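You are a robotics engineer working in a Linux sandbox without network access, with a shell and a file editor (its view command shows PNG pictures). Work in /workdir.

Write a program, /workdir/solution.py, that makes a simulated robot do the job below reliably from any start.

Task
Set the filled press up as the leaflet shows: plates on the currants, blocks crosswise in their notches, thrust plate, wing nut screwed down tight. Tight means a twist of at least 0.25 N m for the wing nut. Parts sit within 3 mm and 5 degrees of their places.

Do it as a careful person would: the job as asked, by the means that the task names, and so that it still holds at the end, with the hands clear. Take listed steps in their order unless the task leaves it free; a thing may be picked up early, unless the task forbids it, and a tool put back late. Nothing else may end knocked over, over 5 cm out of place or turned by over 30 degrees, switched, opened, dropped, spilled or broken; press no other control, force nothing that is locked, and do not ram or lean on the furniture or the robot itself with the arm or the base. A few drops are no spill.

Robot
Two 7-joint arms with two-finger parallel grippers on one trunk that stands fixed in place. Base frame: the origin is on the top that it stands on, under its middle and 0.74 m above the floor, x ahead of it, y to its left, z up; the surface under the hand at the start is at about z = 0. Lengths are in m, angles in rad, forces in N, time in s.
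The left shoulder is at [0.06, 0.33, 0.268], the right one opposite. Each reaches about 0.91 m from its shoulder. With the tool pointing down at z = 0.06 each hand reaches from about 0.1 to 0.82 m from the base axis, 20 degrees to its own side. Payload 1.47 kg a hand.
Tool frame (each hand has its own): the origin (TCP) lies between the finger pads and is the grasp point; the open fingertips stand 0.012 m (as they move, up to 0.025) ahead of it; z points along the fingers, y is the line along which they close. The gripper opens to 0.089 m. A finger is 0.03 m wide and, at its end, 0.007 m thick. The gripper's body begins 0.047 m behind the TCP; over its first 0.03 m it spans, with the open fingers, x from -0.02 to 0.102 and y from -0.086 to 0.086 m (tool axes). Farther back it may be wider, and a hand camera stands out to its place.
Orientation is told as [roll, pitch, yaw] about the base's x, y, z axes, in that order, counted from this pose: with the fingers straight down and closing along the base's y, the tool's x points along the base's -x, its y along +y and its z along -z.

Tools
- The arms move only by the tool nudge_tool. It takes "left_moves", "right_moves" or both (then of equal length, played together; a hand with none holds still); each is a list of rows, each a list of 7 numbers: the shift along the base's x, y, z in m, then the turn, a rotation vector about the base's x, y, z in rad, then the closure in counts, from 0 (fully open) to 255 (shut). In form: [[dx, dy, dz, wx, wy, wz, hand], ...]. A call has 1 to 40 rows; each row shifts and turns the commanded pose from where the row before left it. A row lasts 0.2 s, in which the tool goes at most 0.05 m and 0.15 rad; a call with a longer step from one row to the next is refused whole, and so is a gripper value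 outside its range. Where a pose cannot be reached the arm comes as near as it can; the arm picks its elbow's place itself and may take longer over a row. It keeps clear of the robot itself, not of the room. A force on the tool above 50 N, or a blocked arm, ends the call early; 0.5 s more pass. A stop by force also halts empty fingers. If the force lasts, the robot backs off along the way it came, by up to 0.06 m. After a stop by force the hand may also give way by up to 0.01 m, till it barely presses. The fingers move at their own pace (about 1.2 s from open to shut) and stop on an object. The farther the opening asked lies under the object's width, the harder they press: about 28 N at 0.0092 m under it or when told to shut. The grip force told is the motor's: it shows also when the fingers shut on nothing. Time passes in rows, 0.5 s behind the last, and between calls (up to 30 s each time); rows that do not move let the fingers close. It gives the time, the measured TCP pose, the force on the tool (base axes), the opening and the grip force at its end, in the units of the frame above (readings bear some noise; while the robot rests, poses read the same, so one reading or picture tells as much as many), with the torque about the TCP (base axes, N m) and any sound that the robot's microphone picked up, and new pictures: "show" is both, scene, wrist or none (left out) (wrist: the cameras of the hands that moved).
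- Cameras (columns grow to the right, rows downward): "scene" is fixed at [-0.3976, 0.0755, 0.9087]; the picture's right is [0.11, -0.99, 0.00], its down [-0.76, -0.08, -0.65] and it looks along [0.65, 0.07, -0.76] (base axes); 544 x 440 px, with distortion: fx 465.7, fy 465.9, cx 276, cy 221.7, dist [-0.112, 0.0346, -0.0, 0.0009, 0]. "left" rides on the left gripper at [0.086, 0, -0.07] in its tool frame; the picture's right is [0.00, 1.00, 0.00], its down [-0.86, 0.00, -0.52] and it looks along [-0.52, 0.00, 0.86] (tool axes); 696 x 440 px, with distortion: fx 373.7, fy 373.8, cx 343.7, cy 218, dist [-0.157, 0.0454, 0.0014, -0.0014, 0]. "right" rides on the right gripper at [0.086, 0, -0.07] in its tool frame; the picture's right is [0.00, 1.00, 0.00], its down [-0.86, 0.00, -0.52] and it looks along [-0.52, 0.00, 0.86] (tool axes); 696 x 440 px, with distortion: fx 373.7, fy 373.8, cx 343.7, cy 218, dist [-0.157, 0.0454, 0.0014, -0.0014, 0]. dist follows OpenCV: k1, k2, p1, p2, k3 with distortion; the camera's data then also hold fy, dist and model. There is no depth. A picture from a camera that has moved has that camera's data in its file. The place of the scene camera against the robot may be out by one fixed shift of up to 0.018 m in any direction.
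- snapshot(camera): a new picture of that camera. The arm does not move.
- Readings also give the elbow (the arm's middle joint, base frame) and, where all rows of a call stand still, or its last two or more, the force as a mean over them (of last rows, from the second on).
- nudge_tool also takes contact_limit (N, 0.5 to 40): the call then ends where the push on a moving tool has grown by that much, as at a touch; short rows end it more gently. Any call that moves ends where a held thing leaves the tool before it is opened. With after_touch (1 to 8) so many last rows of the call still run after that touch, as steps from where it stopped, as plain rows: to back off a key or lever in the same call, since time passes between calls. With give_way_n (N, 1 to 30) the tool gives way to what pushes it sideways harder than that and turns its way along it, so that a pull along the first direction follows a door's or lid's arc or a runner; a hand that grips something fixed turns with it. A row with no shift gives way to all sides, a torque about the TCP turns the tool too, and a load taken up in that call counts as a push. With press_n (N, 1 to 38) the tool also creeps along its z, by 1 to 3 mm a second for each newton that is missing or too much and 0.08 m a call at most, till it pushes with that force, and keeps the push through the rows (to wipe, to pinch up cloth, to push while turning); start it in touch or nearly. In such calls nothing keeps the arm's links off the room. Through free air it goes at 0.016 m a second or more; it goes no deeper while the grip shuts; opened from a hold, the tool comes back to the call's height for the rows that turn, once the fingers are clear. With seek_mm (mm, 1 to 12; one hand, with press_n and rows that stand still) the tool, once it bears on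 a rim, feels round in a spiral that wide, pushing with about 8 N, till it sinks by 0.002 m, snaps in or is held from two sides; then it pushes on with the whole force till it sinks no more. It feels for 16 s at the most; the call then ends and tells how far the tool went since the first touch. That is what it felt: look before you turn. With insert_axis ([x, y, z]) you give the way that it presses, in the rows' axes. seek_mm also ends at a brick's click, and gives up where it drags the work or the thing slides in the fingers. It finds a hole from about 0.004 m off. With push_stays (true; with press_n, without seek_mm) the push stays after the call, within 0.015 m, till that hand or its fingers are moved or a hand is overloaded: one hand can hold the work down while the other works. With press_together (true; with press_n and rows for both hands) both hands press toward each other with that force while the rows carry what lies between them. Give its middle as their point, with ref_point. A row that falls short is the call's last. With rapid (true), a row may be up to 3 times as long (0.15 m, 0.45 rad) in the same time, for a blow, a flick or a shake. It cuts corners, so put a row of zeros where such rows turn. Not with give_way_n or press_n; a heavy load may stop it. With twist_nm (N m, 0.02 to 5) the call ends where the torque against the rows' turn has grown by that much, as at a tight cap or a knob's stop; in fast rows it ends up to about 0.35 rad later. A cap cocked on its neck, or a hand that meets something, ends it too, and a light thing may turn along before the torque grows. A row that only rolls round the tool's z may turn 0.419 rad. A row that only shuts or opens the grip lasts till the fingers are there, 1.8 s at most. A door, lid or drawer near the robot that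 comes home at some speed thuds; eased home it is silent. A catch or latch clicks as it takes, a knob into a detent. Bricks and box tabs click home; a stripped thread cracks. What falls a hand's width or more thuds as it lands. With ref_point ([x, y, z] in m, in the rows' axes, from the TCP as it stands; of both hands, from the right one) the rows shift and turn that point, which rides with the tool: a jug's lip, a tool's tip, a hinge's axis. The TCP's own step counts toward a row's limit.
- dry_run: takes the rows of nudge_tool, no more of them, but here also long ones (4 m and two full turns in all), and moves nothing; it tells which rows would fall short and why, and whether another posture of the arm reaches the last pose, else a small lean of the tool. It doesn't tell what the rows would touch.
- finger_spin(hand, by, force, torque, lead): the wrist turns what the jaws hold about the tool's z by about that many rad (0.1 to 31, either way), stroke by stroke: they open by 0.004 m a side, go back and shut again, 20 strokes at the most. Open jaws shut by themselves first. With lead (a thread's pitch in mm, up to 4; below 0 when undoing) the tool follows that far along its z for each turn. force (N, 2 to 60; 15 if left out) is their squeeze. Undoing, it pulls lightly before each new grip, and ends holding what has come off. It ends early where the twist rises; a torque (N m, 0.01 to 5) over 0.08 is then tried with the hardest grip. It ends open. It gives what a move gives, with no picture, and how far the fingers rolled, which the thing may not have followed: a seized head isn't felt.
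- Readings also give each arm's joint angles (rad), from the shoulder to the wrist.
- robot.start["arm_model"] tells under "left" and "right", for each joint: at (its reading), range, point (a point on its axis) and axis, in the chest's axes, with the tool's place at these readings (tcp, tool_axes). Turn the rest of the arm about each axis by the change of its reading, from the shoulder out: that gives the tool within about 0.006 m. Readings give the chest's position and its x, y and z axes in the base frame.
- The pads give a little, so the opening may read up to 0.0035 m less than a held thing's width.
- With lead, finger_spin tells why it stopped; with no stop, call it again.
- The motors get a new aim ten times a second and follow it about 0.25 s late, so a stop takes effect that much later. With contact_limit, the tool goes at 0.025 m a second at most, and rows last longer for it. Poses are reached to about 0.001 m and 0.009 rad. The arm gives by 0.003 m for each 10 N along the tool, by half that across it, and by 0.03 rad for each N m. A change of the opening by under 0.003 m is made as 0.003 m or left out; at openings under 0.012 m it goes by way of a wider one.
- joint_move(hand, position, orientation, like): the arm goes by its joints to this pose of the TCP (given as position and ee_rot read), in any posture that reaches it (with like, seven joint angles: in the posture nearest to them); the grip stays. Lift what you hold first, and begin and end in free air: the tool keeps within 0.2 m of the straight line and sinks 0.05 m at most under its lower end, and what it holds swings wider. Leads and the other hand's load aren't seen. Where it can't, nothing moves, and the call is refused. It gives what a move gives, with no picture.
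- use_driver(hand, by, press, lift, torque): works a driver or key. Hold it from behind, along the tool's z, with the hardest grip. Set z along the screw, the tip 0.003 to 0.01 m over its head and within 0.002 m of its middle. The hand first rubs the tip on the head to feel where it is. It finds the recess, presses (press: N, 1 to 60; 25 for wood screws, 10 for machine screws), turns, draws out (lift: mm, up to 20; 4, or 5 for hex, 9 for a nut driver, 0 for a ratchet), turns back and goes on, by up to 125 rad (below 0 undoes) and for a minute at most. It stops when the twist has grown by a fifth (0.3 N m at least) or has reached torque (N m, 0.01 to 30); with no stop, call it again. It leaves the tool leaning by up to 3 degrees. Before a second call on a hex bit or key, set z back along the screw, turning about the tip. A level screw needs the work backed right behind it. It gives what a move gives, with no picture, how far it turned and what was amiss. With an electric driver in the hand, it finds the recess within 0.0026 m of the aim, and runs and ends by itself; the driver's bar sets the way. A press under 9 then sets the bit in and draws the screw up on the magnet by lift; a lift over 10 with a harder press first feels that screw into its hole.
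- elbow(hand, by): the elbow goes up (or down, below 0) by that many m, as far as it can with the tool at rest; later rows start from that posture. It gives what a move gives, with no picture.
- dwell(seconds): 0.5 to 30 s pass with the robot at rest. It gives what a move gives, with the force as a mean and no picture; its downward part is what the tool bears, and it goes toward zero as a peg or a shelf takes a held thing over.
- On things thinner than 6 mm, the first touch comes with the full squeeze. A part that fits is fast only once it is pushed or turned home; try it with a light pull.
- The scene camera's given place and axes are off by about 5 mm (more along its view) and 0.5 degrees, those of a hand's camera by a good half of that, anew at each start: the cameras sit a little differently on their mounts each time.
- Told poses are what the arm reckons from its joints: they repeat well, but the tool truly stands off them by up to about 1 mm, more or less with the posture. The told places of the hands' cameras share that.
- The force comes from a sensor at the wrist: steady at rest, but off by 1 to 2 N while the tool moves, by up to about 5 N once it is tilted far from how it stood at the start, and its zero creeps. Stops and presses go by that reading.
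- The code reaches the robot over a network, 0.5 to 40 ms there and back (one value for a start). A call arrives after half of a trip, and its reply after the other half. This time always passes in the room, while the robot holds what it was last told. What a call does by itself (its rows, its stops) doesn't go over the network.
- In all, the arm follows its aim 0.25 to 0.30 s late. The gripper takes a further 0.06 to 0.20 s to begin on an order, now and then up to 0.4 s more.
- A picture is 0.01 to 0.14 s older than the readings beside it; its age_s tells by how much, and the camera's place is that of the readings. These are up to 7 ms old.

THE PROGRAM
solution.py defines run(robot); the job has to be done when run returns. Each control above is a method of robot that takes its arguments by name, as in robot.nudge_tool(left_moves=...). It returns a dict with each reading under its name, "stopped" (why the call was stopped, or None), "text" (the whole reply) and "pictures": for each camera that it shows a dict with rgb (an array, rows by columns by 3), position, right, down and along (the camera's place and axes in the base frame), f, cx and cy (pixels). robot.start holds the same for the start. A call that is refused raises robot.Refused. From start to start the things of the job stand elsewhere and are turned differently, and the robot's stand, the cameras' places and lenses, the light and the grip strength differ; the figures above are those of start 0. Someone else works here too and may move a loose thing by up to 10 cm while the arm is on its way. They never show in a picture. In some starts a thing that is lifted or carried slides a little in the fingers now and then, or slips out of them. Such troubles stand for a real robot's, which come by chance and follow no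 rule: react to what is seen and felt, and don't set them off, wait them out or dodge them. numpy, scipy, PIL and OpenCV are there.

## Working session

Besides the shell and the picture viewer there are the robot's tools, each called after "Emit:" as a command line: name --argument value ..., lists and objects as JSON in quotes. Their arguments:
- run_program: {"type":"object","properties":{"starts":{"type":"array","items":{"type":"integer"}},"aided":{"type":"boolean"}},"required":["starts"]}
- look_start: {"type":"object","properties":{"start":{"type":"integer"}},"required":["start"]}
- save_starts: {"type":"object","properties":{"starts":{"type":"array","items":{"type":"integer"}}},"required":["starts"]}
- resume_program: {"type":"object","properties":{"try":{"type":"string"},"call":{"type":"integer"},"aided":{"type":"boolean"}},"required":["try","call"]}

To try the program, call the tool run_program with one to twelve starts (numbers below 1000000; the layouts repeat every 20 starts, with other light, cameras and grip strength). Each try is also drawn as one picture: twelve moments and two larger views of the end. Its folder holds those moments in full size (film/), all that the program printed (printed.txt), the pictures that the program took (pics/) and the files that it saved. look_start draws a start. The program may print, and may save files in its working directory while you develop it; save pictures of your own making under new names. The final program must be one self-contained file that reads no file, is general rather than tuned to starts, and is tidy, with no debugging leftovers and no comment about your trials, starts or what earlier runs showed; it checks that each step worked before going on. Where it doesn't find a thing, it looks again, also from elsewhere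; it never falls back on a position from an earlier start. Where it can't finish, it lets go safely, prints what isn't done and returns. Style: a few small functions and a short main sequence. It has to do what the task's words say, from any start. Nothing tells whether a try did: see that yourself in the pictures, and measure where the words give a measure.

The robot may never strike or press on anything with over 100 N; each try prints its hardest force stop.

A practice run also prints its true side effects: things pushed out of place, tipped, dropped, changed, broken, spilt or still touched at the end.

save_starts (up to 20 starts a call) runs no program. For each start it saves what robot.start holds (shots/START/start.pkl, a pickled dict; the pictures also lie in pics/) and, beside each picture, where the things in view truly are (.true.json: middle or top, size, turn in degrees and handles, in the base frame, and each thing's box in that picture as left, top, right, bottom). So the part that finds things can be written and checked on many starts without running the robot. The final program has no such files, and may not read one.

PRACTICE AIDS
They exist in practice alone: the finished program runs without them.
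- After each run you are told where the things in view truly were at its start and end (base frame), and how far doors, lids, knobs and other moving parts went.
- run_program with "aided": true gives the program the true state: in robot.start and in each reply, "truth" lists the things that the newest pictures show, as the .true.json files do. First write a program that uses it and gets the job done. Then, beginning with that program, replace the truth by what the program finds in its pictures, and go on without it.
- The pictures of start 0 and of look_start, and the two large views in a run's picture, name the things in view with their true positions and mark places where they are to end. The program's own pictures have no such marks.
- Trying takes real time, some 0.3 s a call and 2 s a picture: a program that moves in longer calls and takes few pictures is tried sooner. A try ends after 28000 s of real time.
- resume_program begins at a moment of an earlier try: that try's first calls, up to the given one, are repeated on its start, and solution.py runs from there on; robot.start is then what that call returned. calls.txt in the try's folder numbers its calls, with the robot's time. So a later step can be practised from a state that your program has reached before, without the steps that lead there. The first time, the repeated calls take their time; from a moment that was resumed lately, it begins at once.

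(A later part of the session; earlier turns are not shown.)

```bash
cd /workdir; cat src/c_vision.py
```

```text
# ---------------------------------------------------------------- seeing

ROUND_BALL = np.vstack([arc(np.cos(rise), np.sin(rise), count=11) for rise in np.linspace(-1.3, 1.3, 6)])


def colour_channels(rgb, free):
    """How much each pixel looks like each material, and pictures in which each material's top is bright.

    Colours are taken relative to the picture's greys, which are mostly the table.
    """
    smooth = cv2.GaussianBlur(rgb.astype(np.float32), (0, 0), 0.8) + 4
    r, g, b = cv2.split(smooth)
    total = r + g + b
    grey = smooth[(abs(r - b) < 0.1 * total) & (abs(r - g) < 0.06 * total) & (total > 170) & (total < 690) & free]
    grey = grey[np.argsort(grey.sum(1))[len(grey) // 7:len(grey) // 2]]
    r, g, b = cv2.split(smooth / np.float32(np.median(grey, axis=0) if len(grey) > 700 else 125))
    total = r + g + b
    return {'wood': np.clip(((r - b) / total - 0.07) / 0.05, 0, 1) * (g - b > 0.25 * (r - b)),
            'red': np.clip(((r - g) / total - 0.14) / 0.06, 0, 1),
            'dark': np.clip(np.log(3 / total) / 0.5, 0, 1) * (r - b < 0.06 * total),
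            'paper': np.clip(np.log(total / 3), -0.1, 0.3) / 0.3,
            'wood edge': 0.3 * r + 0.7 * g - 0.7 * b, 'red edge': r - 0.8 * g, 'dark edge': -g}


def camera_of(picture):
    camera = pose(*picture['position'])
    camera[:3, :3] = Rotation.from_matrix(np.c_[picture['right'], picture['down'], picture['along']]).as_matrix()
    return camera


class View:
    """One picture, with its camera's pose and with what the robot hides in it (solids and balls)."""

    def __init__(self, picture, camera, blind=(), balls=()):
        self.picture, self.camera, self.blind, self.channels = picture, camera, list(blind), {}
        self.free = np.zeros(picture['rgb'].shape[:2], np.uint8)
        self.free[5:-5, 5:-5] = 1
        for *middle, radius in balls:
            pixels = self.project(middle + (radius + 0.01) * ROUND_BALL)
            if (pixels > -1e3).all(1).any():
                cv2.fillConvexPoly(self.free, cv2.convexHull(pixels[pixels[:, 0] > -1e3].astype(np.int32)), 0)

    def channel(self, name):
        if not self.channels:
            self.channels = colour_channels(self.picture['rgb'], self.free > 0)
        return self.channels[name]

    def project(self, points, camera=None):
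        """Pixels of points in the base frame; far outside the picture for what it cannot show."""
        local = carry(inv(self.camera if camera is None else camera), points)
        depth = np.maximum(local[..., 2], 1e-3)
        x, y = np.clip(local[..., 0] / depth, -3, 3), np.clip(local[..., 1] / depth, -3, 3)
        picture, r2 = self.picture, x * x + y * y
        k1, k2, p1, p2 = picture['dist'][:4]
        gain = 1 + k1 * r2 + k2 * r2 * r2
        u = x * gain + 2 * p1 * x * y + p2 * (r2 + 2 * x * x)
        v = y * gain + 2 * p2 * x * y + p1 * (r2 + 2 * y * y)
        pixels = np.stack([picture['f'] * u + picture['cx'], picture['fy'] * v + picture['cy']], axis=-1)
        return np.where((local[..., 2:] > 0.02) & (r2[..., None] < 2.2), pixels, -1e3)

    def pixels(self, points):
        return np.clip(self.project(points) + 0.5, 0, np.array(self.free.shape[::-1]) - 1).astype(int).T

    def shows(self, points, solids=()):
        column, row = self.pixels(points)
        inside = self.free[row, column] > 0
        inside[inside] = ~hidden(self.camera[:3, 3], points[inside], self.blind + list(solids))
        return inside


def lookup(image, pixels):
    return cv2.remap(image, pixels.astype(np.float32), None, cv2.INTER_CUBIC,
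                     borderMode=cv2.BORDER_REPLICATE)


def nearest_edges(image, pairs, reach):
    """For projected edge points: the outward normal, the way along it to the best edge, and its strength."""
    ahead = pairs[:, 1] - pairs[:, 0]
    normal = np.c_[-ahead[:, 1], ahead[:, 0]] / (norm(ahead, axis=1, keepdims=True) + 1e-12)
    ways = np.arange(-reach - 1, reach + 1.01, 0.5)
    profile = lookup(image, pairs[:, :1] + ways[:, None] * normal[:, None])
    fall, ways = profile[:, :-2] - profile[:, 2:], ways[1:-1]
    fall = np.maximum(fall, -0.5 * fall)        # a shadow may swap an edge's bright and dark sides
    before, peak, after = fall[:, :-2], fall[:, 1:-1], fall[:, 2:]
    peak = np.where((peak >= before) & (peak > after), np.maximum(peak, 0), 0)
    best = np.arange(len(peak)), (np.sqrt(peak) * (1.3 - (ways[1:-1] / reach) ** 2)).argmax(1)
    bend = np.maximum(2 * peak[best] - before[best] - after[best], 1e-6)
    way = ways[1:-1][best[1]] + np.clip(0.25 * (after[best] - before[best]) / bend, -0.25, 0.25)
    return normal, way, peak[best]


def align(projected, images, spread, reaches):
    """The parameters at which projected(parameters) lies on the images' edges, and the share that does.

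    spread tells how far from zero each parameter is likely to be; reaches are the search widths in pixels.
    """
    values, spread = np.zeros(len(spread)), np.asarray(spread, float)
    for reach in reaches:
        pairs = projected(values)
        found = [nearest_edges(image, part, reach) for image, part in zip(images, pairs)]
        normal, way, strength = (np.concatenate(column) for column in zip(*found))
        here = np.vstack(pairs)[:, 0]
        slopes = np.transpose([((np.vstack(projected(values + nudge))[:, 0] - here) * normal).sum(1) / 1e-5
                               for nudge in 1e-5 * np.eye(len(values))]) * spread
        change = np.zeros(len(values))
        for softness in np.array([0.6, 0.4, 0.25, 0.25]) * reach:
            weight = np.clip(strength / 0.03, 0, 1) ** 2 / (1 + ((way - slopes @ change) / softness) ** 2) ** 2
            change = np.linalg.solve((slopes.T * weight) @ slopes + np.eye(len(values)),
                                     (slopes.T * weight) @ way - values / spread)
        values = values + change * spread
    return values, np.mean((abs(way - slopes @ change) < 0.9) & (strength > 0.012))


def top_view(views, channel, points, solids):
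    """The channel's mean over the views at a grid of points; a middling value where none shows them."""
    total, count = np.full(points.shape[:2], 0.004), np.full(points.shape[:2], 0.01)
    for view in views:
        shown = view.shows(points.reshape(-1, 3), solids).reshape(count.shape)
        total, count = total + shown * lookup(view.channel(channel), view.project(points)), count + shown
    return (total / count).astype(np.float32)


def search(views, pattern, middle, span, cell, yaws, solids=(), most=1):
    """The places within span of the middle that best match a pattern of (channel, level points, weight).

    Gives up to `most` pairs of score and pose, the best first.
    """
    steps = np.arange(-round(span / cell), round(span / cell) + 1) * cell
    x, y = np.meshgrid(middle[0] + steps, middle[1] + steps)
    reach = int(max(norm(points[:, :2], axis=1).max() for _, points, _ in pattern) / cell) + 2
    scores = np.zeros((len(yaws),) + x.shape, np.float32)
    for layer in {(channel, points[0, 2]) for channel, points, _ in pattern}:
        image = top_view(views, layer[0], np.dstack([x, y, np.full(x.shape, layer[1])]), solids)
        for score, yaw in zip(scores, yaws):
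            kernel = np.zeros((2 * reach + 1, 2 * reach + 1), np.float32)
            for channel, points, weight in pattern:
                if (channel, points[0, 2]) == layer:
                    cells = np.rint(carry(pose(yaw=yaw), points) / cell).astype(int) + reach
                    np.add.at(kernel, (cells[:, 1], cells[:, 0]), weight / len(points))
            score += cv2.filter2D(image - 0.4, -1, kernel, borderType=cv2.BORDER_CONSTANT) + 0.4 * kernel.sum()
    best, found = scores.max(0), []
    for _ in range(most):
        at = np.unravel_index(best.argmax(), best.shape)
        found.append((best[at], pose(x[at], y[at], 0, yaws[scores[:, at[0], at[1]].argmax()])))
        best[np.hypot(x - x[at], y - y[at]) < 0.028] = -1
    return found


def seen_edges(view, kind, place, solids):
    """The edges of those faces of a part that look at the camera; none if most of them are hidden."""
    rays = carry(inv(place), view.camera[:3, 3]) - kind.edges[:, 0]
    facing = kind.edges[((kind.edges[:, 2] - kind.edges[:, 0]) * rays).sum(1) > 0.5e-4 * norm(rays, axis=1)]
    shown = facing[view.shows(carry(place, facing[:, 0]), list(solids) + placed(place, kind.solids))]
    return shown[:, :2] if len(shown) > max(25, 0.25 * len(facing)) else []


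def refine(views, kind, start, spread, solids, reaches):
    shown = [(view, pairs) for view in views for pairs in [seen_edges(view, kind, start, solids)] if len(pairs)]
    if not shown:
        return start, 0.0
    values, share = align(lambda values: [view.project(carry(start @ pose(*values), pairs)) for view, pairs in shown],
                          [view.channel(kind.colour + ' edge') for view, _ in shown], spread, reaches)
    return start @ pose(*values), share


# How uncertain a part's pose is (x, y, z, yaw, pitch, roll), and hops that get a fit off a neighbouring edge.
SHIFTS = [pose(sign * x) for x in (0.002, 0.005, 0.009) for sign in (1, -1)]
SLIDES = SHIFTS + [pose(z=z) for z in (-0.005, -0.002, 0.002)] + [pose(pitch=a) for a in (-0.1, -0.04, 0.04, 0.1)]
SWAYS = [hop for sign in (1, -1) for hop in (pose(y=sign * 0.004), pose(yaw=sign * 0.12))]
TILTS = [hop for angle in (0.27, -0.27) for hop in (pose(roll=angle), pose(yaw=angle))]
ON_TABLE = (0.01, 0.01, 1e-6, 0.2), SHIFTS + SWAYS
IN_HAND = (0.003, 0.001, 0.002, 0.01, 0.03, 0.003), SLIDES
ANYHOW = (0.004, 0.004, 0.004, 0.06, 0.06, 0.06), SLIDES + SWAYS + TILTS


def fit(views, kind, start, freedom, solids=()):
    """The pose near start at which a part's edges lie on those in the views, and the share of them that do."""
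    spread, hops = freedom
    place, share = refine(views, kind, start, spread, solids, (7, 4, 2.5, 2))
    while 0.1 < share < 0.8:
        better = max((refine(views, kind, place @ hop, spread, solids, (5, 3, 2)) for hop in hops), key=lambda f: f[1])
        if better[1] < share + 0.04:
            break
        place, share = better
    return place, share


def spot(views, kind, middle, span, solids):
    """Where parts of one kind seem to stand upright on the table, as (match of the colour, share of the edges, part)."""
    found, centre = [], pose(*kind.pattern[0][1].mean(0)[:2])
    for match, guess in search(views, kind.pattern, middle, span, span / 130, [0] if kind.round else all_round(60), solids, 10):
        if match > 0.5:
            starts = [guess] + [guess @ centre @ HALF_TURN @ inv(centre)] * (kind is PLATE)
            place, share = max((fit(views, kind, start, ON_TABLE, solids) for start in starts), key=lambda fitted: fitted[1])
            found.append((match, share, Part(kind, place)))
    return found


# A part that has fallen may lie anywhere and anyhow. It is looked for in a grid of voxels, with edges in these directions.
VOXEL, GRID = 0.004, (181, 181, 105)
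DIRECTIONS = np.vstack([arc(1, 0, 0, np.pi, 9)[:-1], arc(0.87, 0.5, count=13)[:-1], arc(0.45, 0.89, count=7)[:-1]])


def colour_clues(view, colour, points):
    column, row = view.pixels(points)
    return view.channel(colour)[row, column]


def edge_clues(view, colour, points):
    """For each direction and point, how near the picture has an edge that would run so."""
    across, down = (cv2.Sobel(1000 * view.channel(colour + ' edge'), -1, *order) for order in ((1, 0), (0, 1)))
    plain, slope = cv2.Canny(np.int16(across), np.int16(down), 40, 80, L2gradient=True) == 0, np.arctan2(across, -down)
    ways = np.array([cv2.distanceTransform(np.uint8(plain | (abs(np.cos(slope - angle)) < 0.93)), cv2.DIST_L2, 3)
                     for angle in all_round(8, 2)])
    (column, row), here = view.pixels(points), view.project(points)
    slopes = np.array([np.arctan2(*(view.project(points + 0.001 * way) - here).T[::-1]) for way in DIRECTIONS])
    return np.maximum(1 - ways[np.rint(slopes * 8 / np.pi).astype(int) % 8, row, column] / 6, 0)


def agreement(views, clues, colour, points, solids):
    shown = [view.shows(points, solids) for view in views]
    return sum(clues(view, colour, points) * there for view, there in zip(views, shown)) / (sum(shown) + 0.3)


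def unknown_matter(views, colour, where, solids):
    """The voxels outside the solids that have the colour in all views, and a volume of their edges in each direction."""
    layers = np.arange(np.prod(GRID), dtype=np.int32).reshape(GRID)[20:-20, 20:-20, 20:-20].reshape(GRID[0] - 40, -1)
    matter, volume = np.zeros(np.prod(GRID), bool), np.zeros((len(DIRECTIONS), np.prod(GRID)), np.uint8)
    for layer in layers:
        layer = layer[sum(colour_clues(view, colour, where(layer)) for view in views) > 1.2]
        layer = layer[abs(distance(where(layer), solids + [TABLE]) - 0.035) < 0.036]
        matter[layer] = agreement(views, colour_clues, colour, where(layer), solids) > 0.6
    near = np.flatnonzero(binary_dilation(matter.reshape(GRID)))
    apart = distance(where(near), solids + [TABLE]) > 0.002
    volume[:, near] = agreement(views, edge_clues, colour, where(near), solids) ** 2 * np.where(apart, 100, 30)
    return near[apart & matter[near]], volume


def hunt(views, kind, middle, solids):
    """Parts of one kind near the middle in any attitude, as spot() gives them."""
    def where(voxels):
        return [*middle[:2], 0] + VOXEL * (np.transpose(np.unravel_index(voxels, GRID)) - [GRID[0] // 2, GRID[1] // 2, 20])

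    matter, volume = unknown_matter(views, kind.colour, where, solids)
    random, centre, guesses = np.random.default_rng(0), kind.points.mean(0), []
    for rest, spread in list(itertools.product(kind.rests, (0.01, 0.15, 0.4))) * (1200 // len(kind.rests)) * (len(matter) > 0):
        attitude = (pose(0, 0, 0, random.uniform(0, 2 * np.pi), *random.normal(0, spread, 2)) @ rest)[:3, :3]
        lines = (random.permutation(kind.edges) - centre) @ attitude.T
        lines = lines[np.argsort(lines[:, 2, 2] - lines[:, 0, 2] < 0.4e-4, kind='stable')[:64]]
        cells = np.rint(lines[:, 0] / VOXEL).astype(int) @ [GRID[1] * GRID[2], GRID[2], 1]
        cells += abs((lines[:, 1] - lines[:, 0]) @ DIRECTIONS.T).argmax(1) * volume.shape[1]
        likely = matter[np.argsort(volume.ravel()[cells[:12, None] + matter].sum(0, dtype=np.int16), kind='stable')[-600:]]
        scores = volume.ravel()[cells[:, None] + likely].sum(0)
        guesses.append((scores.max(), where(likely[scores.argmax()]), attitude))
    spots, fits = [], []
    for _, at, attitude in sorted(guesses, key=lambda guess: guess[0], reverse=True):
        if len(spots) < 24 and sum(norm(at - other) < 0.015 for other in spots) < 6:
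            spots.append(at)
            start = np.block([[attitude, (at - attitude @ centre)[:, None]], [np.eye(4)[3]]])
            fits.append(refine(views, kind, start, 2 * np.array(ANYHOW[0]), solids, (9, 6, 4, 2.5, 2)))

    def judged(place, share):
        gaps = distance(carry(place, kind.edges[:, 0]), solids + [TABLE])       # a part neither floats nor sinks in
        witnesses = sum(len(seen_edges(view, kind, place, solids)) > 0 for view in views)
        return place, (share - 10 * max(abs(gaps.min()) - 0.005, 0)) * np.mean(gaps > -0.004) * (witnesses > 1)

    fits = sorted(itertools.starmap(judged, fits), key=lambda fitted: -fitted[1])
    fits = [judged(*fit(views, kind, place, ANYHOW, solids)) for place, _ in fits[:5]]
    print('  hunted', len(matter), [('%.2f' % share, mm(place)) for place, share in fits][:3])  # DEBUG
    return [(1, share, Part(kind, place)) for place, share in fits if share > 0.6]
```

```bash
cd /workdir; cat src/d_arm.py src/e_motion.py
```

```text
# ---------------------------------------------------------------- the arms

# Balls that cover an arm that stands straight up: joints before the ball, place from the shoulder, radius.
ARM_BALLS = np.array([
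    [0, 0, 0, -0.24, 0.065], [0, 0, 0, -0.18, 0.06], [0, 0, 0, -0.12, 0.06], [1, 0, 0, -0.06, 0.06],
    [1, 0, 0, 0, 0.07], [2, 0, 0.075, 0, 0.065], [2, 0, 0.07, 0.06, 0.06], [2, 0, 0.02, 0.12, 0.06],
    [2, 0, 0, 0.18, 0.055], [3, 0.02, 0, 0.24, 0.055], [3, 0.053, 0, 0.293, 0.06], [4, 0.053, -0.07, 0.293, 0.065],
    [4, 0.01, -0.07, 0.34, 0.06], [4, -0.015, -0.03, 0.39, 0.055], [4, -0.025, 0, 0.44, 0.05],
    [5, -0.025, 0, 0.49, 0.05], [5, -0.025, -0.02, 0.54, 0.05], [5, -0.025, -0.05, 0.59, 0.045],
    [5, -0.025, -0.06, 0.635, 0.048], [6, -0.025, 0, 0.635, 0.05], [6, -0.1, 0, 0.63, 0.055],
    [6, -0.1, 0, 0.68, 0.05], [7, -0.1, 0, 0.73, 0.048]])


def hand_balls(opening):
    """Balls that cover the gripper and its camera, in the tool frame."""
    half, tip = opening / 2, 0.026 - 1.8 * opening ** 2
    side = [[x, half + 0.004, z, 0.008] for x in (-0.008, 0.008) for z in (tip - 0.007, tip - 0.02)]
    side += [[0, half + 0.012, -0.018, 0.016], [0, 0.035 + 0.6 * half, -0.05, 0.024], [0, 0.02, -0.1, 0.04]]
    middle = [[0, 0, -0.066, 0.028], [-0.04, 0, -0.095, 0.026], [0.05, 0, -0.09, 0.026], [0.088, 0, -0.08, 0.03]]
    return np.vstack([side, np.array(side) * [1, -1, 1, 1], middle])


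def finger_solids(opening):
    """What the fingers hide from the hand's camera, in the tool frame."""
    half, tip = opening / 2, 0.027 - 1.8 * opening ** 2
    finger = [box(-0.0165, 0.0165, half, half + 0.014, tip - 0.055, tip),
              solid(rectangle(-0.019, 0.019, half + 0.006, half + 0.022, tip - 0.036),
                    rectangle(-0.019, 0.019, 0.01, 0.048 + 0.8 * half, -0.05))]
    return finger + placed(HALF_TURN, finger)


class Linkage:
    """The kinematics of one arm. Its methods take many postures at once."""

    def __init__(self, start, hand):
        model, chest = start['arm_model'][hand], np.array(start['chest position'])
        self.range = np.array(model['range']) + [0.12, -0.12]
        self.range[3] = 0.03, self.range[3, 1] + 0.07
        self.points, self.axes = model['point'] + chest, model['axis'] / norm(model['axis'], axis=1, keepdims=True)
        tool = np.eye(4)
        tool[:3, :3] = Rotation.from_matrix(np.transpose(model['tool_axes'])).as_matrix()
        tool[:3, 3] = model['tcp'] + chest
        upright = self.links(-np.array([model['at']]))[0]
        self.points = np.array([carry(link, point) for link, point in zip(upright, self.points)])
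        self.axes = np.array([link[:3, :3] @ axis for link, axis in zip(upright, self.axes)])
        self.tool, self.shoulder, self.sense = upright[7] @ tool, self.points[1], np.sign(self.axes[0, 2])

    def links(self, postures):
        turns = np.tile(np.eye(4), (len(postures), 8, 1, 1))
        spins = Rotation.from_rotvec((postures[..., None] * self.axes).reshape(-1, 3)).as_matrix().reshape(-1, 7, 3, 3)
        turns[:, 1:, :3, :3] = spins
        turns[:, 1:, :3, 3] = self.points - np.einsum('njab,jb->nja', spins, self.points)
        for joint in range(2, 8):
            turns[:, joint] = turns[:, joint - 1] @ turns[:, joint]
        return turns

    def tools(self, postures):
        return self.links(postures)[:, 7] @ self.tool

    def balls(self, postures, on_tool):
        """The middles and the radii of the balls of the arm and of those that ride on its tool."""
        links = self.links(postures)
        middles = np.c_[ARM_BALLS[:, 1:4] * [1, self.sense, 1] + self.shoulder, np.ones(len(ARM_BALLS))]
        arm = np.einsum('nbij,bj->nbi', links[:, ARM_BALLS[:, 0].astype(int), :3], middles)
        tool = np.einsum('nij,bj->nbi', (links[:, 7] @ self.tool)[:, :3], np.c_[on_tool[:, :3], np.ones(len(on_tool))])
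        return np.concatenate([arm, tool], axis=1), np.r_[ARM_BALLS[:, 4], on_tool[:, 3]]

    def solve(self, goals, postures):
        """Postures for the tool poses, from those given and with the same third joint, and which get there."""
        goals, postures = np.asarray(goals), np.array(postures, float)
        for _ in range(40):
            links = self.links(postures)
            tools = links[:, 7] @ self.tool
            turn = Rotation.from_matrix(goals[:, :3, :3] @ tools[:, :3, :3].swapaxes(1, 2)).as_rotvec()
            error = np.c_[goals[:, :3, 3] - tools[:, :3, 3], 0.3 * turn]
            axes = np.einsum('njab,jb->nja', links[:, :7, :3, :3], self.axes) * (np.arange(7) != 2)[:, None]
            points = np.einsum('njab,jb->nja', links[:, :7, :3, :3], self.points) + links[:, :7, :3, 3]
            slopes = np.concatenate([np.cross(axes, tools[:, None, :3, 3] - points), 0.3 * axes], axis=2)
            step = (slopes @ np.linalg.solve(slopes.swapaxes(1, 2) @ slopes + 2e-4 * np.eye(6), error[..., None]))[..., 0]
            postures = np.clip(postures + step / np.maximum(1, abs(step).max(1, keepdims=True) / 0.4), *self.range.T)
            if abs(step).max() < 1e-4:
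                break
        return postures, norm(error, axis=1) < 5e-4

    def guesses(self, goal):
        """Elbow-up postures to start solve() from: the arm in an upright plane, and leaning to either side."""
        sense, (dx, dy) = self.sense, goal[:2, 3] - self.shoulder[:2]
        bearing = np.arctan2(dy, dx)
        roll = (numbers(goal @ DOWN)[3] - bearing) % (2 * np.pi) - np.pi
        return np.array([[sense * (bearing - 0.7 * lean), 0.3, sense * lean, 1.9, 0, 1, -sense * roll]
                         for lean in (0, 0.6, -0.6)])


LEVERS = np.array([0.7, 0.7, 0.4, 0.55, 0.3, 0.3, 0.12])      # how far each joint moves the arm, m per rad
Option = collections.namedtuple('Option', 'cost label posture')


class Arm:
    """One arm: its readings, its camera, and moves that keep clear of everything the bench knows."""

    def __init__(self, bench, hand):
        self.bench, self.hand, self.linkage = bench, hand, Linkage(bench.state, hand)
        self.lens = inv(self.tool()) @ camera_of(bench.state['pictures'][hand])
        self.rest = np.array([0.9 * np.sign(self.linkage.shoulder[1]) * self.linkage.sense, -0.5, 0, 0.8, 0, 1.9, 0])
        self.closure, self.parked, self.trail = 0, False, []
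        self.held, self.held_width = None, 0.0      # held is a Part in the tool frame

    def reading(self, name):
        return np.array(self.bench.state[f'{self.hand}_{name}'])

    def tool(self):
        return pose(*self.reading('position'), *self.reading('ee_rot')[::-1]) @ DOWN

    def other(self):
        return next(arm for arm in self.bench.arms if arm is not self)

    def on_tool(self, opening=None):
        """Balls that cover the hand and what it holds; with an opening given, the empty hand."""
        hand = hand_balls(opening or self.reading('grip_width'))
        if opening or not self.held:
            return hand
        return np.vstack([hand, np.pad(self.held.points(), ((0, 0), (0, 1)), constant_values=0.002)])

    def balls(self, resting=False):
        posture = self.rest if resting else self.reading('joint angles')
        middles, radii = self.linkage.balls(posture[None], self.on_tool())
        return np.c_[middles[0], radii]

    def view(self):
        """The newest picture of this hand's camera."""
        blind = placed(self.tool(), finger_solids(self.reading('grip_width')))
        return View(self.bench.state['pictures'][self.hand], self.tool() @ self.lens, blind,
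                    np.vstack([self.balls()[:12], self.other().balls()[:len(ARM_BALLS)]]))

    def look(self):
        self.rows([np.zeros(6)], show='wrist')
        return self.view()

    def gaps(self, postures, solids, opening=None, alone=False):
        """For each posture, the gap from each moving ball to each solid and to each other ball."""
        middles, radii = self.linkage.balls(postures, self.on_tool(opening))
        others = self.other().balls(resting=alone)
        middles = middles.astype(np.float32)
        balls = np.concatenate([middles[:, :9], np.tile(np.float32(others[:, :3]), (len(middles), 1, 1))], axis=1)
        apart = (middles ** 2).sum(2)[..., None] + (balls ** 2).sum(2)[:, None] - 2 * middles @ balls.swapaxes(1, 2)
        gaps = [np.sqrt(abs(apart)) - np.float32(np.r_[radii[:9], others[:, 3]])]
        gaps[0][:, :len(ARM_BALLS) - 5, :9] = 1
        gaps += [distance(middles, [np.float32(faces)])[..., None] for faces in solids]
        return (np.concatenate(gaps, axis=2) - np.float32(radii[:, None]))[:, 5:]

    def options(self, ways, solids, opening=None, alone=False):
        """Those of the ways, pairs of a label and a list of tool poses, that the arm can go; the roomiest first.

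        Each option has the posture at the way's first pose. With alone, the other arm is taken to be parked.
        """
        if not ways:
            return []
        paths, now = np.array([path for _, path in ways]), self.reading('joint angles')
        index = np.repeat(np.arange(len(paths)), 3)
        postures = np.vstack([self.linkage.guesses(path[0]) for path in paths])
        first, cost = postures, abs(postures[:, 2] - now[2]) if self.held else 0.3 * abs(postures[:, 2])
        for stage in range(paths.shape[1]):
            postures, good = self.linkage.solve(paths[index, stage], postures)
            first = postures if stage == 0 else first
            index, postures, first, cost = index[good], postures[good], first[good], cost[good]
            if not len(index):
                return []
            gaps = self.gaps(postures, solids, opening, alone)
            links, hand = gaps[:, :len(ARM_BALLS) - 5].min((1, 2)), gaps[:, len(ARM_BALLS) - 5:].min((1, 2))
            cost = cost + 8 * np.maximum(0.04 - links, 0) + 15 * np.maximum((0.008 if stage else 0.03) - hand, 0)
            cost = cost + np.maximum(abs(postures[:, [3, 6]] - [1.65, 0]) - [1.15, 2.5], 0).sum(1)
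            good = (links > 0.008) & (hand > (0.012 if stage == 0 else -0.001))
            index, postures, first, cost = index[good], postures[good], first[good], cost[good]
            if not len(index):
                return []
        cost = cost + 0.1 * abs(first - now) @ LEVERS
        return [Option(cost[best], ways[index[best]][0], first[best]) for best in np.argsort(cost)]

    def stopovers(self, end):
        """Postures near one end of a route: with the tool raised straight, and raised, shifted and turned at random."""
        tool = self.linkage.tools(end[None])[0]
        out = (tool[:3, 3] - self.linkage.shoulder) * [1, 1, 0]
        tools = [shifted(tool, out * pull * (0.4 / norm(out) - 1) + [0, 0, max(0.06, level - tool[2, 3])])
                 for level, pull in itertools.product((0, 0.25, 0.35, 0.48), (0, 0.5, 1))]
        draws = np.random.default_rng(0).uniform(-1, 1, (80, 6)) * np.linspace(0.2, 1, 80)[:, None]
        tools += [shifted(tool, [0.2 * x, 0.2 * y, 0.05 + 0.3 * abs(z)]) @ pose(0, 0, 0, yaw, 0.5 * pitch, 0.5 * roll)
                  for x, y, z, yaw, pitch, roll in draws]
        postures, good = self.linkage.solve(tools, [end] * len(tools))
        return postures[good]

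    def route(self, goal):
        """Postures that lead to the goal with room all the way; none if there is no such way."""
        ends = np.array([self.reading('joint angles'), goal])
        nodes, solids = np.vstack([ends, *self.trail, *map(self.stopovers, ends)]), self.bench.obstacles()
        at_ends = self.gaps(ends, solids).min(0)

        def penalties(postures):
            gaps = self.gaps(postures, solids)
            room = np.where(gaps < at_ends - 0.004, gaps, 1).min((1, 2))
            return np.where(room > 0.012, 30 * np.maximum(0.04 - room, 0), np.inf)

        lengths, penalty = abs(nodes[:, None] - nodes) @ LEVERS + 0.1, penalties(nodes)
        costs, checked, best = lengths + np.maximum.outer(penalty, penalty), set(), (np.inf, [])
        while len(checked) < 250:
            least, towards = dijkstra(costs, indices=1, return_predecessors=True)
            if best[0] <= least[0] + 1e-6 + 0.02 * len(checked):
                break
            way = [0]
            while way[-1] != 1:
                way.append(towards[way[-1]])
            for a, b in set(zip(way, way[1:])) - checked:
                checked.add((a, b))
                costs[a, b] = costs[b, a] = lengths[a, b] + penalties(np.linspace(nodes[a], nodes[b], int(lengths[a, b] / 0.02))).max()
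            best = min(best, (costs[way[:-1], way[1:]].sum(), way))
        return list(nodes[best[1]])

    def swing(self, posture):
        x, y, z, yaw, pitch, roll = numbers(self.linkage.tools(posture[None])[0] @ DOWN).tolist()
        return self.bench.call('joint_move', hand=self.hand, position=[x, y, z], orientation=[roll, pitch, yaw],
                               like=posture.tolist())

    def follow(self, route):
        """Goes along a route, gently if it carries something; tells whether it was stopped."""
        def cut(size):
            return [posture for a, b in zip(route, route[1:]) for posture in np.linspace(a, b, int(size(abs(b - a))) + 2)[1:]]

        self.parked, self.trail = False, route
        if not self.held:
            return any(map(self.swing, cut(lambda turns: turns[:5].max() / 1.1)))
        if abs(route[-1] - route[0])[[2, 4]].max() > 0.3:
            return any(map(self.swing, cut(lambda turns: turns @ LEVERS / 0.2)))
        tools = [self.tool(), *self.linkage.tools(np.array(cut(lambda turns: max(turns @ LEVERS / 0.04, turns.sum() / 0.13))))]
        return self.rows([step_between(a, b) for a, b in zip(tools, tools[1:])])

    def travel(self, options):
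        """Goes to the first of the options that a route leads to, and gives its label."""
        for option in options[:12]:
            route = self.route(option.posture)
            with contextlib.suppress(self.bench.robot.Refused):
                if route and self.follow(route):
                    raise Trouble(f'the {self.hand} arm was stopped on its way')
                if route:
                    return option.label
        raise Trouble(f'the {self.hand} arm finds no clear way')

    def rows(self, steps, **how):
        """Runs rows of shift and turn; tells whether they were stopped."""
        rows = [[*map(float, step), self.closure] for step in steps]
        return any(self.bench.call('nudge_tool', **{self.hand + '_moves': rows[first:first + 40]}, **how)
                   for first in range(0, len(rows), 40))

    def move(self, step, pace=0.02, **how):
        """A straight move by at most pace a row; tells whether it was stopped."""
        step = np.pad(step, (0, 6 - len(step)))
        count = int(max(norm(step[:3]) / pace, norm(step[3:]) / 0.12)) + 1
        return self.rows([step / count] * count, **how)

    def glide(self, goal, pace=0.02, **how):
        return self.move(step_between(self.tool(), goal), pace, **how)

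    def back_off(self, way, pace=0.02):
        self.glide(self.tool() @ pose(z=-way), pace)

    def fingers(self, opening):
        self.closure = int(round(255 * max(0, 1 - opening / 0.089)))
        self.rows([np.zeros(6)])

    def park(self):
        """Folds the arm up over its own base, turned outward."""
        if not self.parked:
            self.travel([Option(0, None, self.rest)])
        self.parked = True
```

```bash
cd /workdir; cat src/f_bench.py src/g_handling.py
```

```text
# ---------------------------------------------------------------- the bench

class Bench:
    """The robot and all that it has seen: the fixed things, the loose parts and the stack on the press."""

    def __init__(self, robot):
        self.robot, self.state = robot, robot.start
        self.arms = [Arm(self, 'left'), Arm(self, 'right')]
        self.main, self.press = self.arms[0], None
        self.room, self.loose, self.stack = list(MAST), [], []
        self.on_table, self.blocked = [], []        # points where the table is known to be; tool poses that could not be reached

    def call(self, control, **arguments):
        """Works a control, and tells whether it was stopped. Raises Trouble if a held part has been lost."""
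        self.state = getattr(self.robot, control)(**arguments)
        for arm in self.arms:
            if arm.held and arm.reading('grip_width') < arm.held_width - 0.005:
                lost, arm.held = arm.held, None
                x, y = (arm.tool() @ lost.place)[:2, 3]
                self.loose.append(Part(lost.kind, pose(x, y, RIM * (norm(self.press[:2, 3] - [x, y]) < 0.11)), sure=False))
                print('SLIP', lost.kind.name, N, mm(arm.tool() @ lost.place))  # DEBUG
                raise Trouble(f'the {lost.kind.name} slipped out of the fingers')
        return bool(self.state['stopped'])

    def standing(self):
        """Everything but the table and the loose parts."""
        press = [] if self.press is None else placed(self.press, PRESS)
        return self.room + press + [faces for part in self.stack for faces in part.solids()]

    def on_press(self, part):
        x, y, z = carry(inv(self.press), part.points().mean(0))
        return np.hypot(x, y) < 0.11 and z > 0.1

    def obstacles(self, but=None):
        rim = [] if self.press is None else placed(self.press, [cylinder(0.086, 0, RIM)])
        return [TABLE] + rim + self.standing() + [faces for part in self.loose if part is not but for faces in part.solids()]

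    def notice(self, views, wanted=None, fallen=None):
        """Brings the list of loose parts up to date with pictures, which have to show the wanted part.

        The fallen part is looked for all round its place, in any attitude.
        """
        solids, (eye, along) = self.standing(), views[0].camera[:3, [3, 2]].T
        middle, span = (fallen.place[:3, 3], 0.3) if fallen else (eye + along * eye[2] / max(-along[2], 0.6), min(0.5, 1.3 * eye[2]))
        plain = [part for part in self.loose if part is wanted or part.sure and any(
            norm((part.place - view.camera)[:3, 3]) < 0.5 and view.shows(part.points() + [0, 0, 0.002], solids).mean() > 0.9
            for view in views)]
        self.loose = [part for part in self.loose if part not in plain and part is not fallen]
        found = [seen for kind in KINDS for seen in spot(views, kind, middle, span, solids)]
        for part in plain + [fallen] * bool(fallen):
            flat = part.place[2, 2] > 0.999 and abs(part.place[2, 3]) < 0.001
            place, share = fit(views, part.kind, part.place, ON_TABLE if flat else ANYHOW, solids)
            if share > 0.5:
                part.place = place
                found.append((1.1, share, part))
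            elif part not in (wanted, fallen) and agreement(views, colour_clues, part.kind.colour, part.points(), solids).mean() > 0.3:
                found.append((0.8, 0.5, part))
        if fallen:
            fallen.sure = True
            found += hunt(views, fallen.kind, middle, solids + [faces for _, share, part in found if share > 0.7 for faces in part.solids()])
        for match, share, part in sorted(found, key=lambda seen: -0.5 * seen[0] - seen[1]):
            near = min(norm(part.place[:3, 3] - arm.linkage.shoulder) for arm in self.arms) < 0.95
            if near and match + share > 1.25 and not any(part.overlaps(other) for other in self.loose + self.stack):
                self.loose.append(part)
                self.on_table.append(part.place[:2, 3])


def find_furniture(bench):
    """Finds the press, the leaflet and the wall behind it; turns the hands to look round until it has."""
    scene = bench.state['pictures']['scene']
    views = [View(scene, camera_of(scene), balls=np.vstack([arm.balls() for arm in bench.arms]))]
    views += [arm.view() for arm in bench.arms]
    spins = [-1.3 * np.sign(arm.reading('joint angles')[6]) * np.eye(7)[6] for arm in bench.arms]
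    for turn in range(4):
        for arm, spin in zip(bench.arms, spins):
            arm.swing(arm.reading('joint angles') + spin)
            views.append(arm.look())
        if turn:
            sure, press = search(views, PRESS_PATTERN, (0.4, 0), 0.55, 0.005, [0], MAST)[0]
            plain, leaflet = search(views, LEAFLET_PATTERN, (0.5, 0), 0.75, 0.008, all_round(90), MAST + placed(press, PRESS))[0]
            print('furniture', sure, plain)  # DEBUG
            if sure > 0.4 and plain > 0.95:
                break
    if sure < 0.4 or plain < 0.8:
        raise Trouble('the press and its leaflet are not to be seen')
    bench.press = press
    bench.room += placed(leaflet, [LEAFLET])
    yaws = numbers(leaflet)[3] + np.radians(np.arange(-25, 26))
    sure, wall = search(views[1:], WALL_PATTERN, leaflet[:2, 3], 0.8, 0.006, yaws, bench.standing())[0]
    print('wall', sure, mm(inv(wall) @ press))  # DEBUG
    bench.room += placed(wall, [WALL] if sure > 0.4 else [])
    bench.main = min(bench.arms, key=lambda arm: norm(arm.linkage.shoulder - press[:3, 3]) - 0.1 * (arm.hand == 'left'))
    bench.on_table += [press[:2, 3], leaflet[:2, 3]] + [arm.linkage.shoulder[:2] for arm in bench.arms]
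    return views[1:]


def fit_staves(views, press, spread, solids=()):
    """The share of the staves' edges that fit, the press's pose, and the error of the camera's mount."""
    solids = list(solids) + placed(press, [SPINDLE])
    shown = [STAVES[view.shows(carry(press, STAVES[:, 0]), solids), :2] for view in views]

    def projected(values):
        place, mount = press @ pose(*values[:4]), pose(*values[4:])
        return [view.project(carry(place, pairs), view.camera @ mount) for view, pairs in zip(views, shown)]

    if not all(map(len, shown)):
        return 0.0, press, pose()
    values, share = align(projected, [view.channel('wood edge') for view in views], spread, (10, 7, 5, 3, 2, 2))
    return share, press @ pose(*values[:4]), pose(*values[4:])


def measure_press(bench):
    """Looks at the press from all sides, for its exact pose and for how the main hand's camera truly sits."""
    arm, views = bench.main, []
    bearing = np.arctan2(*(bench.press[:2, 3] - arm.linkage.shoulder[:2])[::-1])
    for turn, height in zip(np.linspace(-2.6, 2.6, 6), (0.4, 0.29) * 3):
        ways = [(None, [pose(*bench.press[:2, 3], height, bearing + turn) @ HALF_TURN @ DOWN])]
        arm.travel(arm.options(ways, bench.obstacles()))
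        views.append(arm.look())
    centre = search(views, PRESS_PATTERN, bench.press[:2, 3], 0.13, 0.002, [0])[0][1]
    spout = search(views, SPOUT_PATTERN, centre[:2, 3], 0.15, 0.002, all_round(120), placed(centre, PRESS[:3]))[0][1]
    share, press, mount = max((fit_staves(views, centre @ pose(yaw=numbers(spout)[3] + more), [0.005, 0.005, 1e-6, 0.05] + [0.005] * 6)
                               for more in (-0.07, 0, 0.07)), key=lambda found: found[0])
    print('press', '%.2f' % share, mm(press), 'mount', mm(mount))  # DEBUG
    if share < 0.5:
        raise Trouble('the staves of the basket cannot be made out')
    bench.press, arm.lens = press, arm.lens @ mount
    for view in views:
        view.camera = view.camera @ mount
    return views


def survey(bench):
    views = find_furniture(bench)
    bench.main.other().park()
    for view in views + measure_press(bench):
        bench.notice([view])
    print('survey', sorted(part.kind.name[-5:] for part in bench.loose))  # DEBUG
    dump(bench, 'survey')  # DEBUG


def look_at(bench, arm, point, bearings):
    """A close picture of a point from one of these sides; none if the arm can't get there."""
    ways = [(3 * (height + back), [pose(*point, bearing) @ pose(back, 0, height) @ HALF_TURN @ DOWN])
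            for bearing in bearings for height, back in ((0.18, 0.04), (0.28, 0.02), (0.18, 0.16), (0.3, 0.1), (0.25, 0.25))]
    options = sorted(arm.options(ways, bench.obstacles()), key=lambda option: option.cost + option.label)
    if not any(arm.route(option.posture) for option in options[:6]):
        return []
    arm.travel(options)
    return [arm.look()]


def examine(bench, doubtful):
    """Looks from four sides at where a part may be, and lists what lies there, whichever way up."""
    for arm in (bench.main, bench.main.other()):
        arm.other().park()
        arm.fingers(0.089)
        views = [view for side in all_round(4) for view in look_at(bench, arm, doubtful.place[:3, 3], side + all_round(3, 4))]
        if len(views) > 1:
            dump(bench, 'examine', views)  # DEBUG
            bench.notice(views, fallen=doubtful)
            print('  examined', [mm(p.place) for p in bench.loose if p.kind is doubtful.kind])  # DEBUG
            return
    bench.loose = [part for part in bench.loose if part is not doubtful]


def look_around(bench, kind):
    """Searches the press and the table round it until a part of this kind is listed."""
    spots = [pose(z=RIM)] + [pose(yaw=bearing) @ pose(radius) for radius, count in ((0.28, 6), (0.55, 10)) for bearing in all_round(count)]
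    for place in bench.press @ np.array(spots):
        if distance(place[:3, 3] + [0, 0, 0.4], bench.room) > 0.05:
            examine(bench, Part(kind, place))
        if any(part.kind is kind for part in bench.loose):
            return
    raise Impasse(f'a {kind.name} is nowhere to be seen')


# ---------------------------------------------------------------- moving parts

def opening_for(grip):
    return grip.width + 0.014


def approach(place, grip):
    """The tool's way to a grip: where it sees the whole part from, where it slows down, and the grip itself."""
    tool = place @ grip.hold @ pose(z=0.018, roll=grip.lean) @ pose(z=-0.018)
    return [tool @ pose(inv(grip.hold)[0, 3], 0, -0.09), tool @ pose(z=-0.035), tool]


def ways_to_take(arm, choices, solids, alone=True):
    """The arm's options among pairs of a part's place and a grip; those with the fingers down come first."""
    options = [option._replace(cost=option.cost + (place @ grip.hold)[2, 2] + 1 + 3 * abs(grip.lean))
               for opening in {opening_for(grip) for _, grip in choices}
               for option in arm.options([(choice, approach(*choice)) for choice in choices if opening_for(choice[1]) == opening],
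                                         solids, opening, alone) for place, grip in [option.label]]
    return sorted(options, key=lambda option: option.cost)


def ways_to(bench, arm, part, grips):
    choices = [(part.place, grip) for grip in grips if (part.place @ grip.hold)[2, 2] < -0.3
               and sum(abs(part.place @ grip.hold - tool).max() < 0.03 for tool in bench.blocked) < 2]
    return ways_to_take(arm, choices, bench.obstacles(part))


def release(arm):
    arm.held = None
    arm.fingers(min(arm.held_width + 0.012, 0.089))
    arm.back_off(0.03, 0.01)
    arm.back_off(0.07)


def close_on(arm, kind, place, grip):
    """Goes the rest of an approach and shuts the fingers; backs off if the part is not between them."""
    hover, low, tool = approach(place, grip)
    arm.held_width = grip.width
    arm.fingers(opening_for(grip))
    blocked = arm.glide(low) or arm.glide(tool, 0.005, contact_limit=5)
    if not blocked:
        arm.fingers(0)
    print('  closed', blocked, arm.reading('grip_width'), grip.width)  # DEBUG
    if blocked or abs(arm.reading('grip_width') - grip.width) > 0.005:
        arm.bench.blocked.append(place @ grip.hold)
        release(arm)
        raise Trouble(f'the {kind.name} was not between the fingers')
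    arm.held = Part(kind, max((inv(grip.hold) @ turn for turn in kind.turns), key=lambda held: held[1, 1]))
    arm.held_width = arm.reading('grip_width')


def measure_held(arm, solids=()):
    """Sees how the part sits in the fingers now, if the camera shows it."""
    view, part = arm.look(), arm.held
    place, share = fit([view], part.kind, arm.tool() @ part.place, IN_HAND if abs(part.place[1, 1]) > 0.95 else ANYHOW, solids)
    print('  held', mm(DOWN @ inv(arm.tool()) @ place), 'share %.2f' % share)  # DEBUG
    dump(arm.bench, 'held')  # DEBUG
    part.sure = share > 0.4
    if part.sure:
        part.place = inv(arm.tool()) @ place
    return view


def drift(bench, view, solids):
    """How the press seems displaced in a close picture: the error of the arm's reckoning in this posture."""
    stack = [faces for part in bench.stack for faces in part.solids()]
    share, press, _ = fit_staves([view], bench.press, [0.001, 0.001, 0.001, 0.003] + [1e-6] * 6, stack + solids)
    print('  drift %.2f' % share, mm(inv(bench.press) @ press))  # DEBUG
    return press @ inv(bench.press) if share > 0.5 and norm((press - bench.press)[:3, 3]) < 0.003 else pose()


def let_go(bench, arm):
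    """Lets go of the held part, and sees where it has come to rest."""
    part = arm.held
    part.place, part.sure = arm.tool() @ part.place, False
    bench.loose.append(part)
    release(arm)
    view = arm.look()
    place, share = fit([view], part.kind, part.place, ANYHOW, placed(bench.press, [SPINDLE]))
    part.place, part.sure = inv(drift(bench, view, placed(place, part.kind.solids))) @ place, share > 0.5
    print('  lies', mm(inv(bench.press) @ part.place), 'share %.2f' % share, mm(part.place))  # DEBUG
    dump(bench, 'placed')  # DEBUG


def look_again(bench, arm, part):
    """The part as the hand above it sees it now; raises Trouble if it is not where it was thought to be."""
    expected, count = Part(part.kind, part.place, sure=False), len(bench.loose)
    bench.notice([arm.look()], part)
    dump(bench, 'hover')  # DEBUG
    for seen, turn in itertools.product(bench.loose, part.kind.turns):
        if seen.kind is part.kind and norm(step_between(expected.place, seen.place @ turn) * [10, 10, 10, 1, 1, 1]) < 0.3:
            seen.place = seen.place @ turn
            print('  seen', mm(seen.place), 'was off by', mm(inv(expected.place) @ seen.place))  # DEBUG
            return seen
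    if len(bench.loose) < count:
        bench.loose.append(expected)
    raise Trouble(f'the {part.kind.name} is no longer where it was')


def grasp(bench, arm, part, grips):
    """Takes a loose part with one of the grips, and lifts it."""
    arm.other().park()
    arm.fingers(0.05)
    grip = arm.travel(ways_to(bench, arm, part, grips))[1]
    part = look_again(bench, arm, part)
    if not ways_to(bench, arm, part, [grip]):
        raise Trouble(f'the {part.kind.name} needs another grip')
    part.sure = False
    close_on(arm, part.kind, part.place, grip)
    bench.loose.remove(part)
    if not bench.on_press(part):
        arm.back_off(0.035, 0.01)
    elif arm.move([0, 0, SPINDLE_TOP + 0.02 - part.points()[:, 2].min()], 0.005, contact_limit=10):
        let_go(bench, arm)
        raise Trouble(f'the {part.kind.name} is caught on the press')
    measure_held(arm)


def free_places(bench, kind):
    """Places on the bare table, among those where things have stood, with the main hand's cost of taking a part there."""
    spots = carry(bench.press, np.vstack([arc(radius, 0.02, count=25)[1:] for radius in (0.21, 0.27, 0.33, 0.39)]))
    fence = ConvexHull(bench.on_table).equations
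    room = np.minimum(distance(spots, bench.obstacles()[1:]), 0.07 - (spots[:, :2] @ fence[:, :2].T + fence[:, 2]).max(1))
    for arm in bench.arms:
        room = np.minimum(room, norm((spots - arm.linkage.shoulder)[:, :2], axis=1) - 0.12)
    choices = [(pose(x, y, 0, yaw), kind.holds[0]) for x, y, _ in spots[room > min(0.085, np.sort(room)[-6])] for yaw in all_round(6)]
    options = ways_to_take(bench.main, choices, bench.obstacles())
    return {id(option.label): (option.label[0], option.cost) for option in reversed(options)}.values()


def put_aside(bench, arm):
    """Sets the held part down on the table within the main hand's reach, upright if the grip allows it."""
    arm.other().park()
    part, places = arm.held, free_places(bench, arm.held.kind)
    for rest in part.kind.rests:
        tools = [(place @ turn @ rest @ inv(part.place), cost) for place, cost in places for turn in part.kind.turns[:2]]
        ways = [((tool, cost), [shifted(tool, [0, 0, 0.06]), shifted(tool, [0, 0, 0.004]), tool @ pose(z=-0.1)]) for tool, cost in tools]
        options = sorted(arm.options(ways, bench.obstacles()), key=lambda option: option.cost + 2 * option.label[1])
        if options:
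            break
    arm.glide(shifted(arm.travel(options)[0], [0, 0, 0.06]))
    measure_held(arm)
    arm.move([0, 0, -0.08], 0.002, contact_limit=3)
    let_go(bench, arm)


def fit_together(one, other):
    """Whether a hand can come to the other grip while the one is held."""
    balls, coming = hand_balls(one.width + 0.012), hand_balls(opening_for(other))
    gaps = norm(carry(one.hold, balls[:, :3])[:, None] - carry(other.hold, coming[:, :3]), axis=-1)
    return (gaps - balls[:, 3:] - coming[:, 3]).min() > 0.002 and one.hold[:3, 2] @ other.hold[:3, 2] < 0.4 and not other.lean


def meetings(giver, grip):
    """Places in the air for the held part at which each hand comes from its own side."""
    ends = np.array([arm.linkage.shoulder for arm in (giver, giver.other())])
    across = unit(ends[1] - ends[0])
    facing = Rotation.align_vectors([across], [unit(giver.held.place[2, :3] - grip.hold[:3, 2])])[0]
    for x, y, z, roll in itertools.product((0.2, 0.32), (-0.2, -0.1, 0, 0.1, 0.2), (-0.13, -0.05, 0.08), all_round(8)):
        place = pose(*ends.mean(0) + [x, y, z])
        place[:3, :3] = (Rotation.from_rotvec(roll * across) * facing).as_matrix()
        yield place, grip


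def hand_over(bench, giver):
    """Passes the held part to the other hand, which takes it by its upper side."""
    taker, part = giver.other(), giver.held
    grips = [grip for grip in part.kind.tops if fit_together(Grip(inv(part.place), giver.held_width, 0), grip)]
    taking = ways_to_take(taker, [choice for grip in grips for choice in meetings(giver, grip)], bench.obstacles())
    ways = [(cost + 3 * place[2, 3] + (norm((place - bench.press)[:2, 3]) < 0.17), [place @ inv(part.place)]) for cost, (place, _), _ in taking]
    giving = giver.options(sorted(ways, key=lambda way: way[0])[:400], bench.obstacles())
    taker.fingers(0.05)
    for option in sorted(giving, key=lambda option: option.cost + option.label)[:18:3]:
        if giver.route(option.posture):
            giver.travel([option])
            measure_held(giver)
            options = ways_to_take(taker, [(giver.tool() @ part.place, grip) for grip in grips], bench.obstacles(), alone=False)
            if any(taker.route(option.posture) for option in options[:6]):
                grip = taker.travel(options)[1]
                measure_held(giver)
                dump(bench, 'meet')  # DEBUG
                close_on(taker, part.kind, giver.tool() @ part.place, grip)
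                release(giver)
                measure_held(taker)
                return
    raise Trouble(f'the hands find no way to turn the {part.kind.name} over')


def bring_near(bench, parts):
    """Sets one of the parts upright within the main hand's reach; one that lies tipped over goes by both hands."""
    for tipped in (False, True):
        choices = []
        for arm, part in itertools.product(bench.arms, parts):
            tops = part.kind.tops
            grips = [grip for grip in part.kind.grips if any(fit_together(grip, top) for top in tops)] if tipped else tops
            choices += [(option.cost, arm, part, grips) for option in ways_to(bench, arm, part, grips)[:1]]
        if choices:
            _, arm, part, grips = min(choices, key=lambda choice: choice[0])
            print('BRING', arm.hand, part.kind.name, 'tipped' * tipped, mm(part.place), N)  # DEBUG
            grasp(bench, arm, part, grips)
            if tipped:
                hand_over(bench, arm)
            return put_aside(bench, arm.other() if tipped else arm)
    parts[0].sure = False
    raise Trouble(f'neither hand can take the {parts[0].kind.name} as it lies')
```

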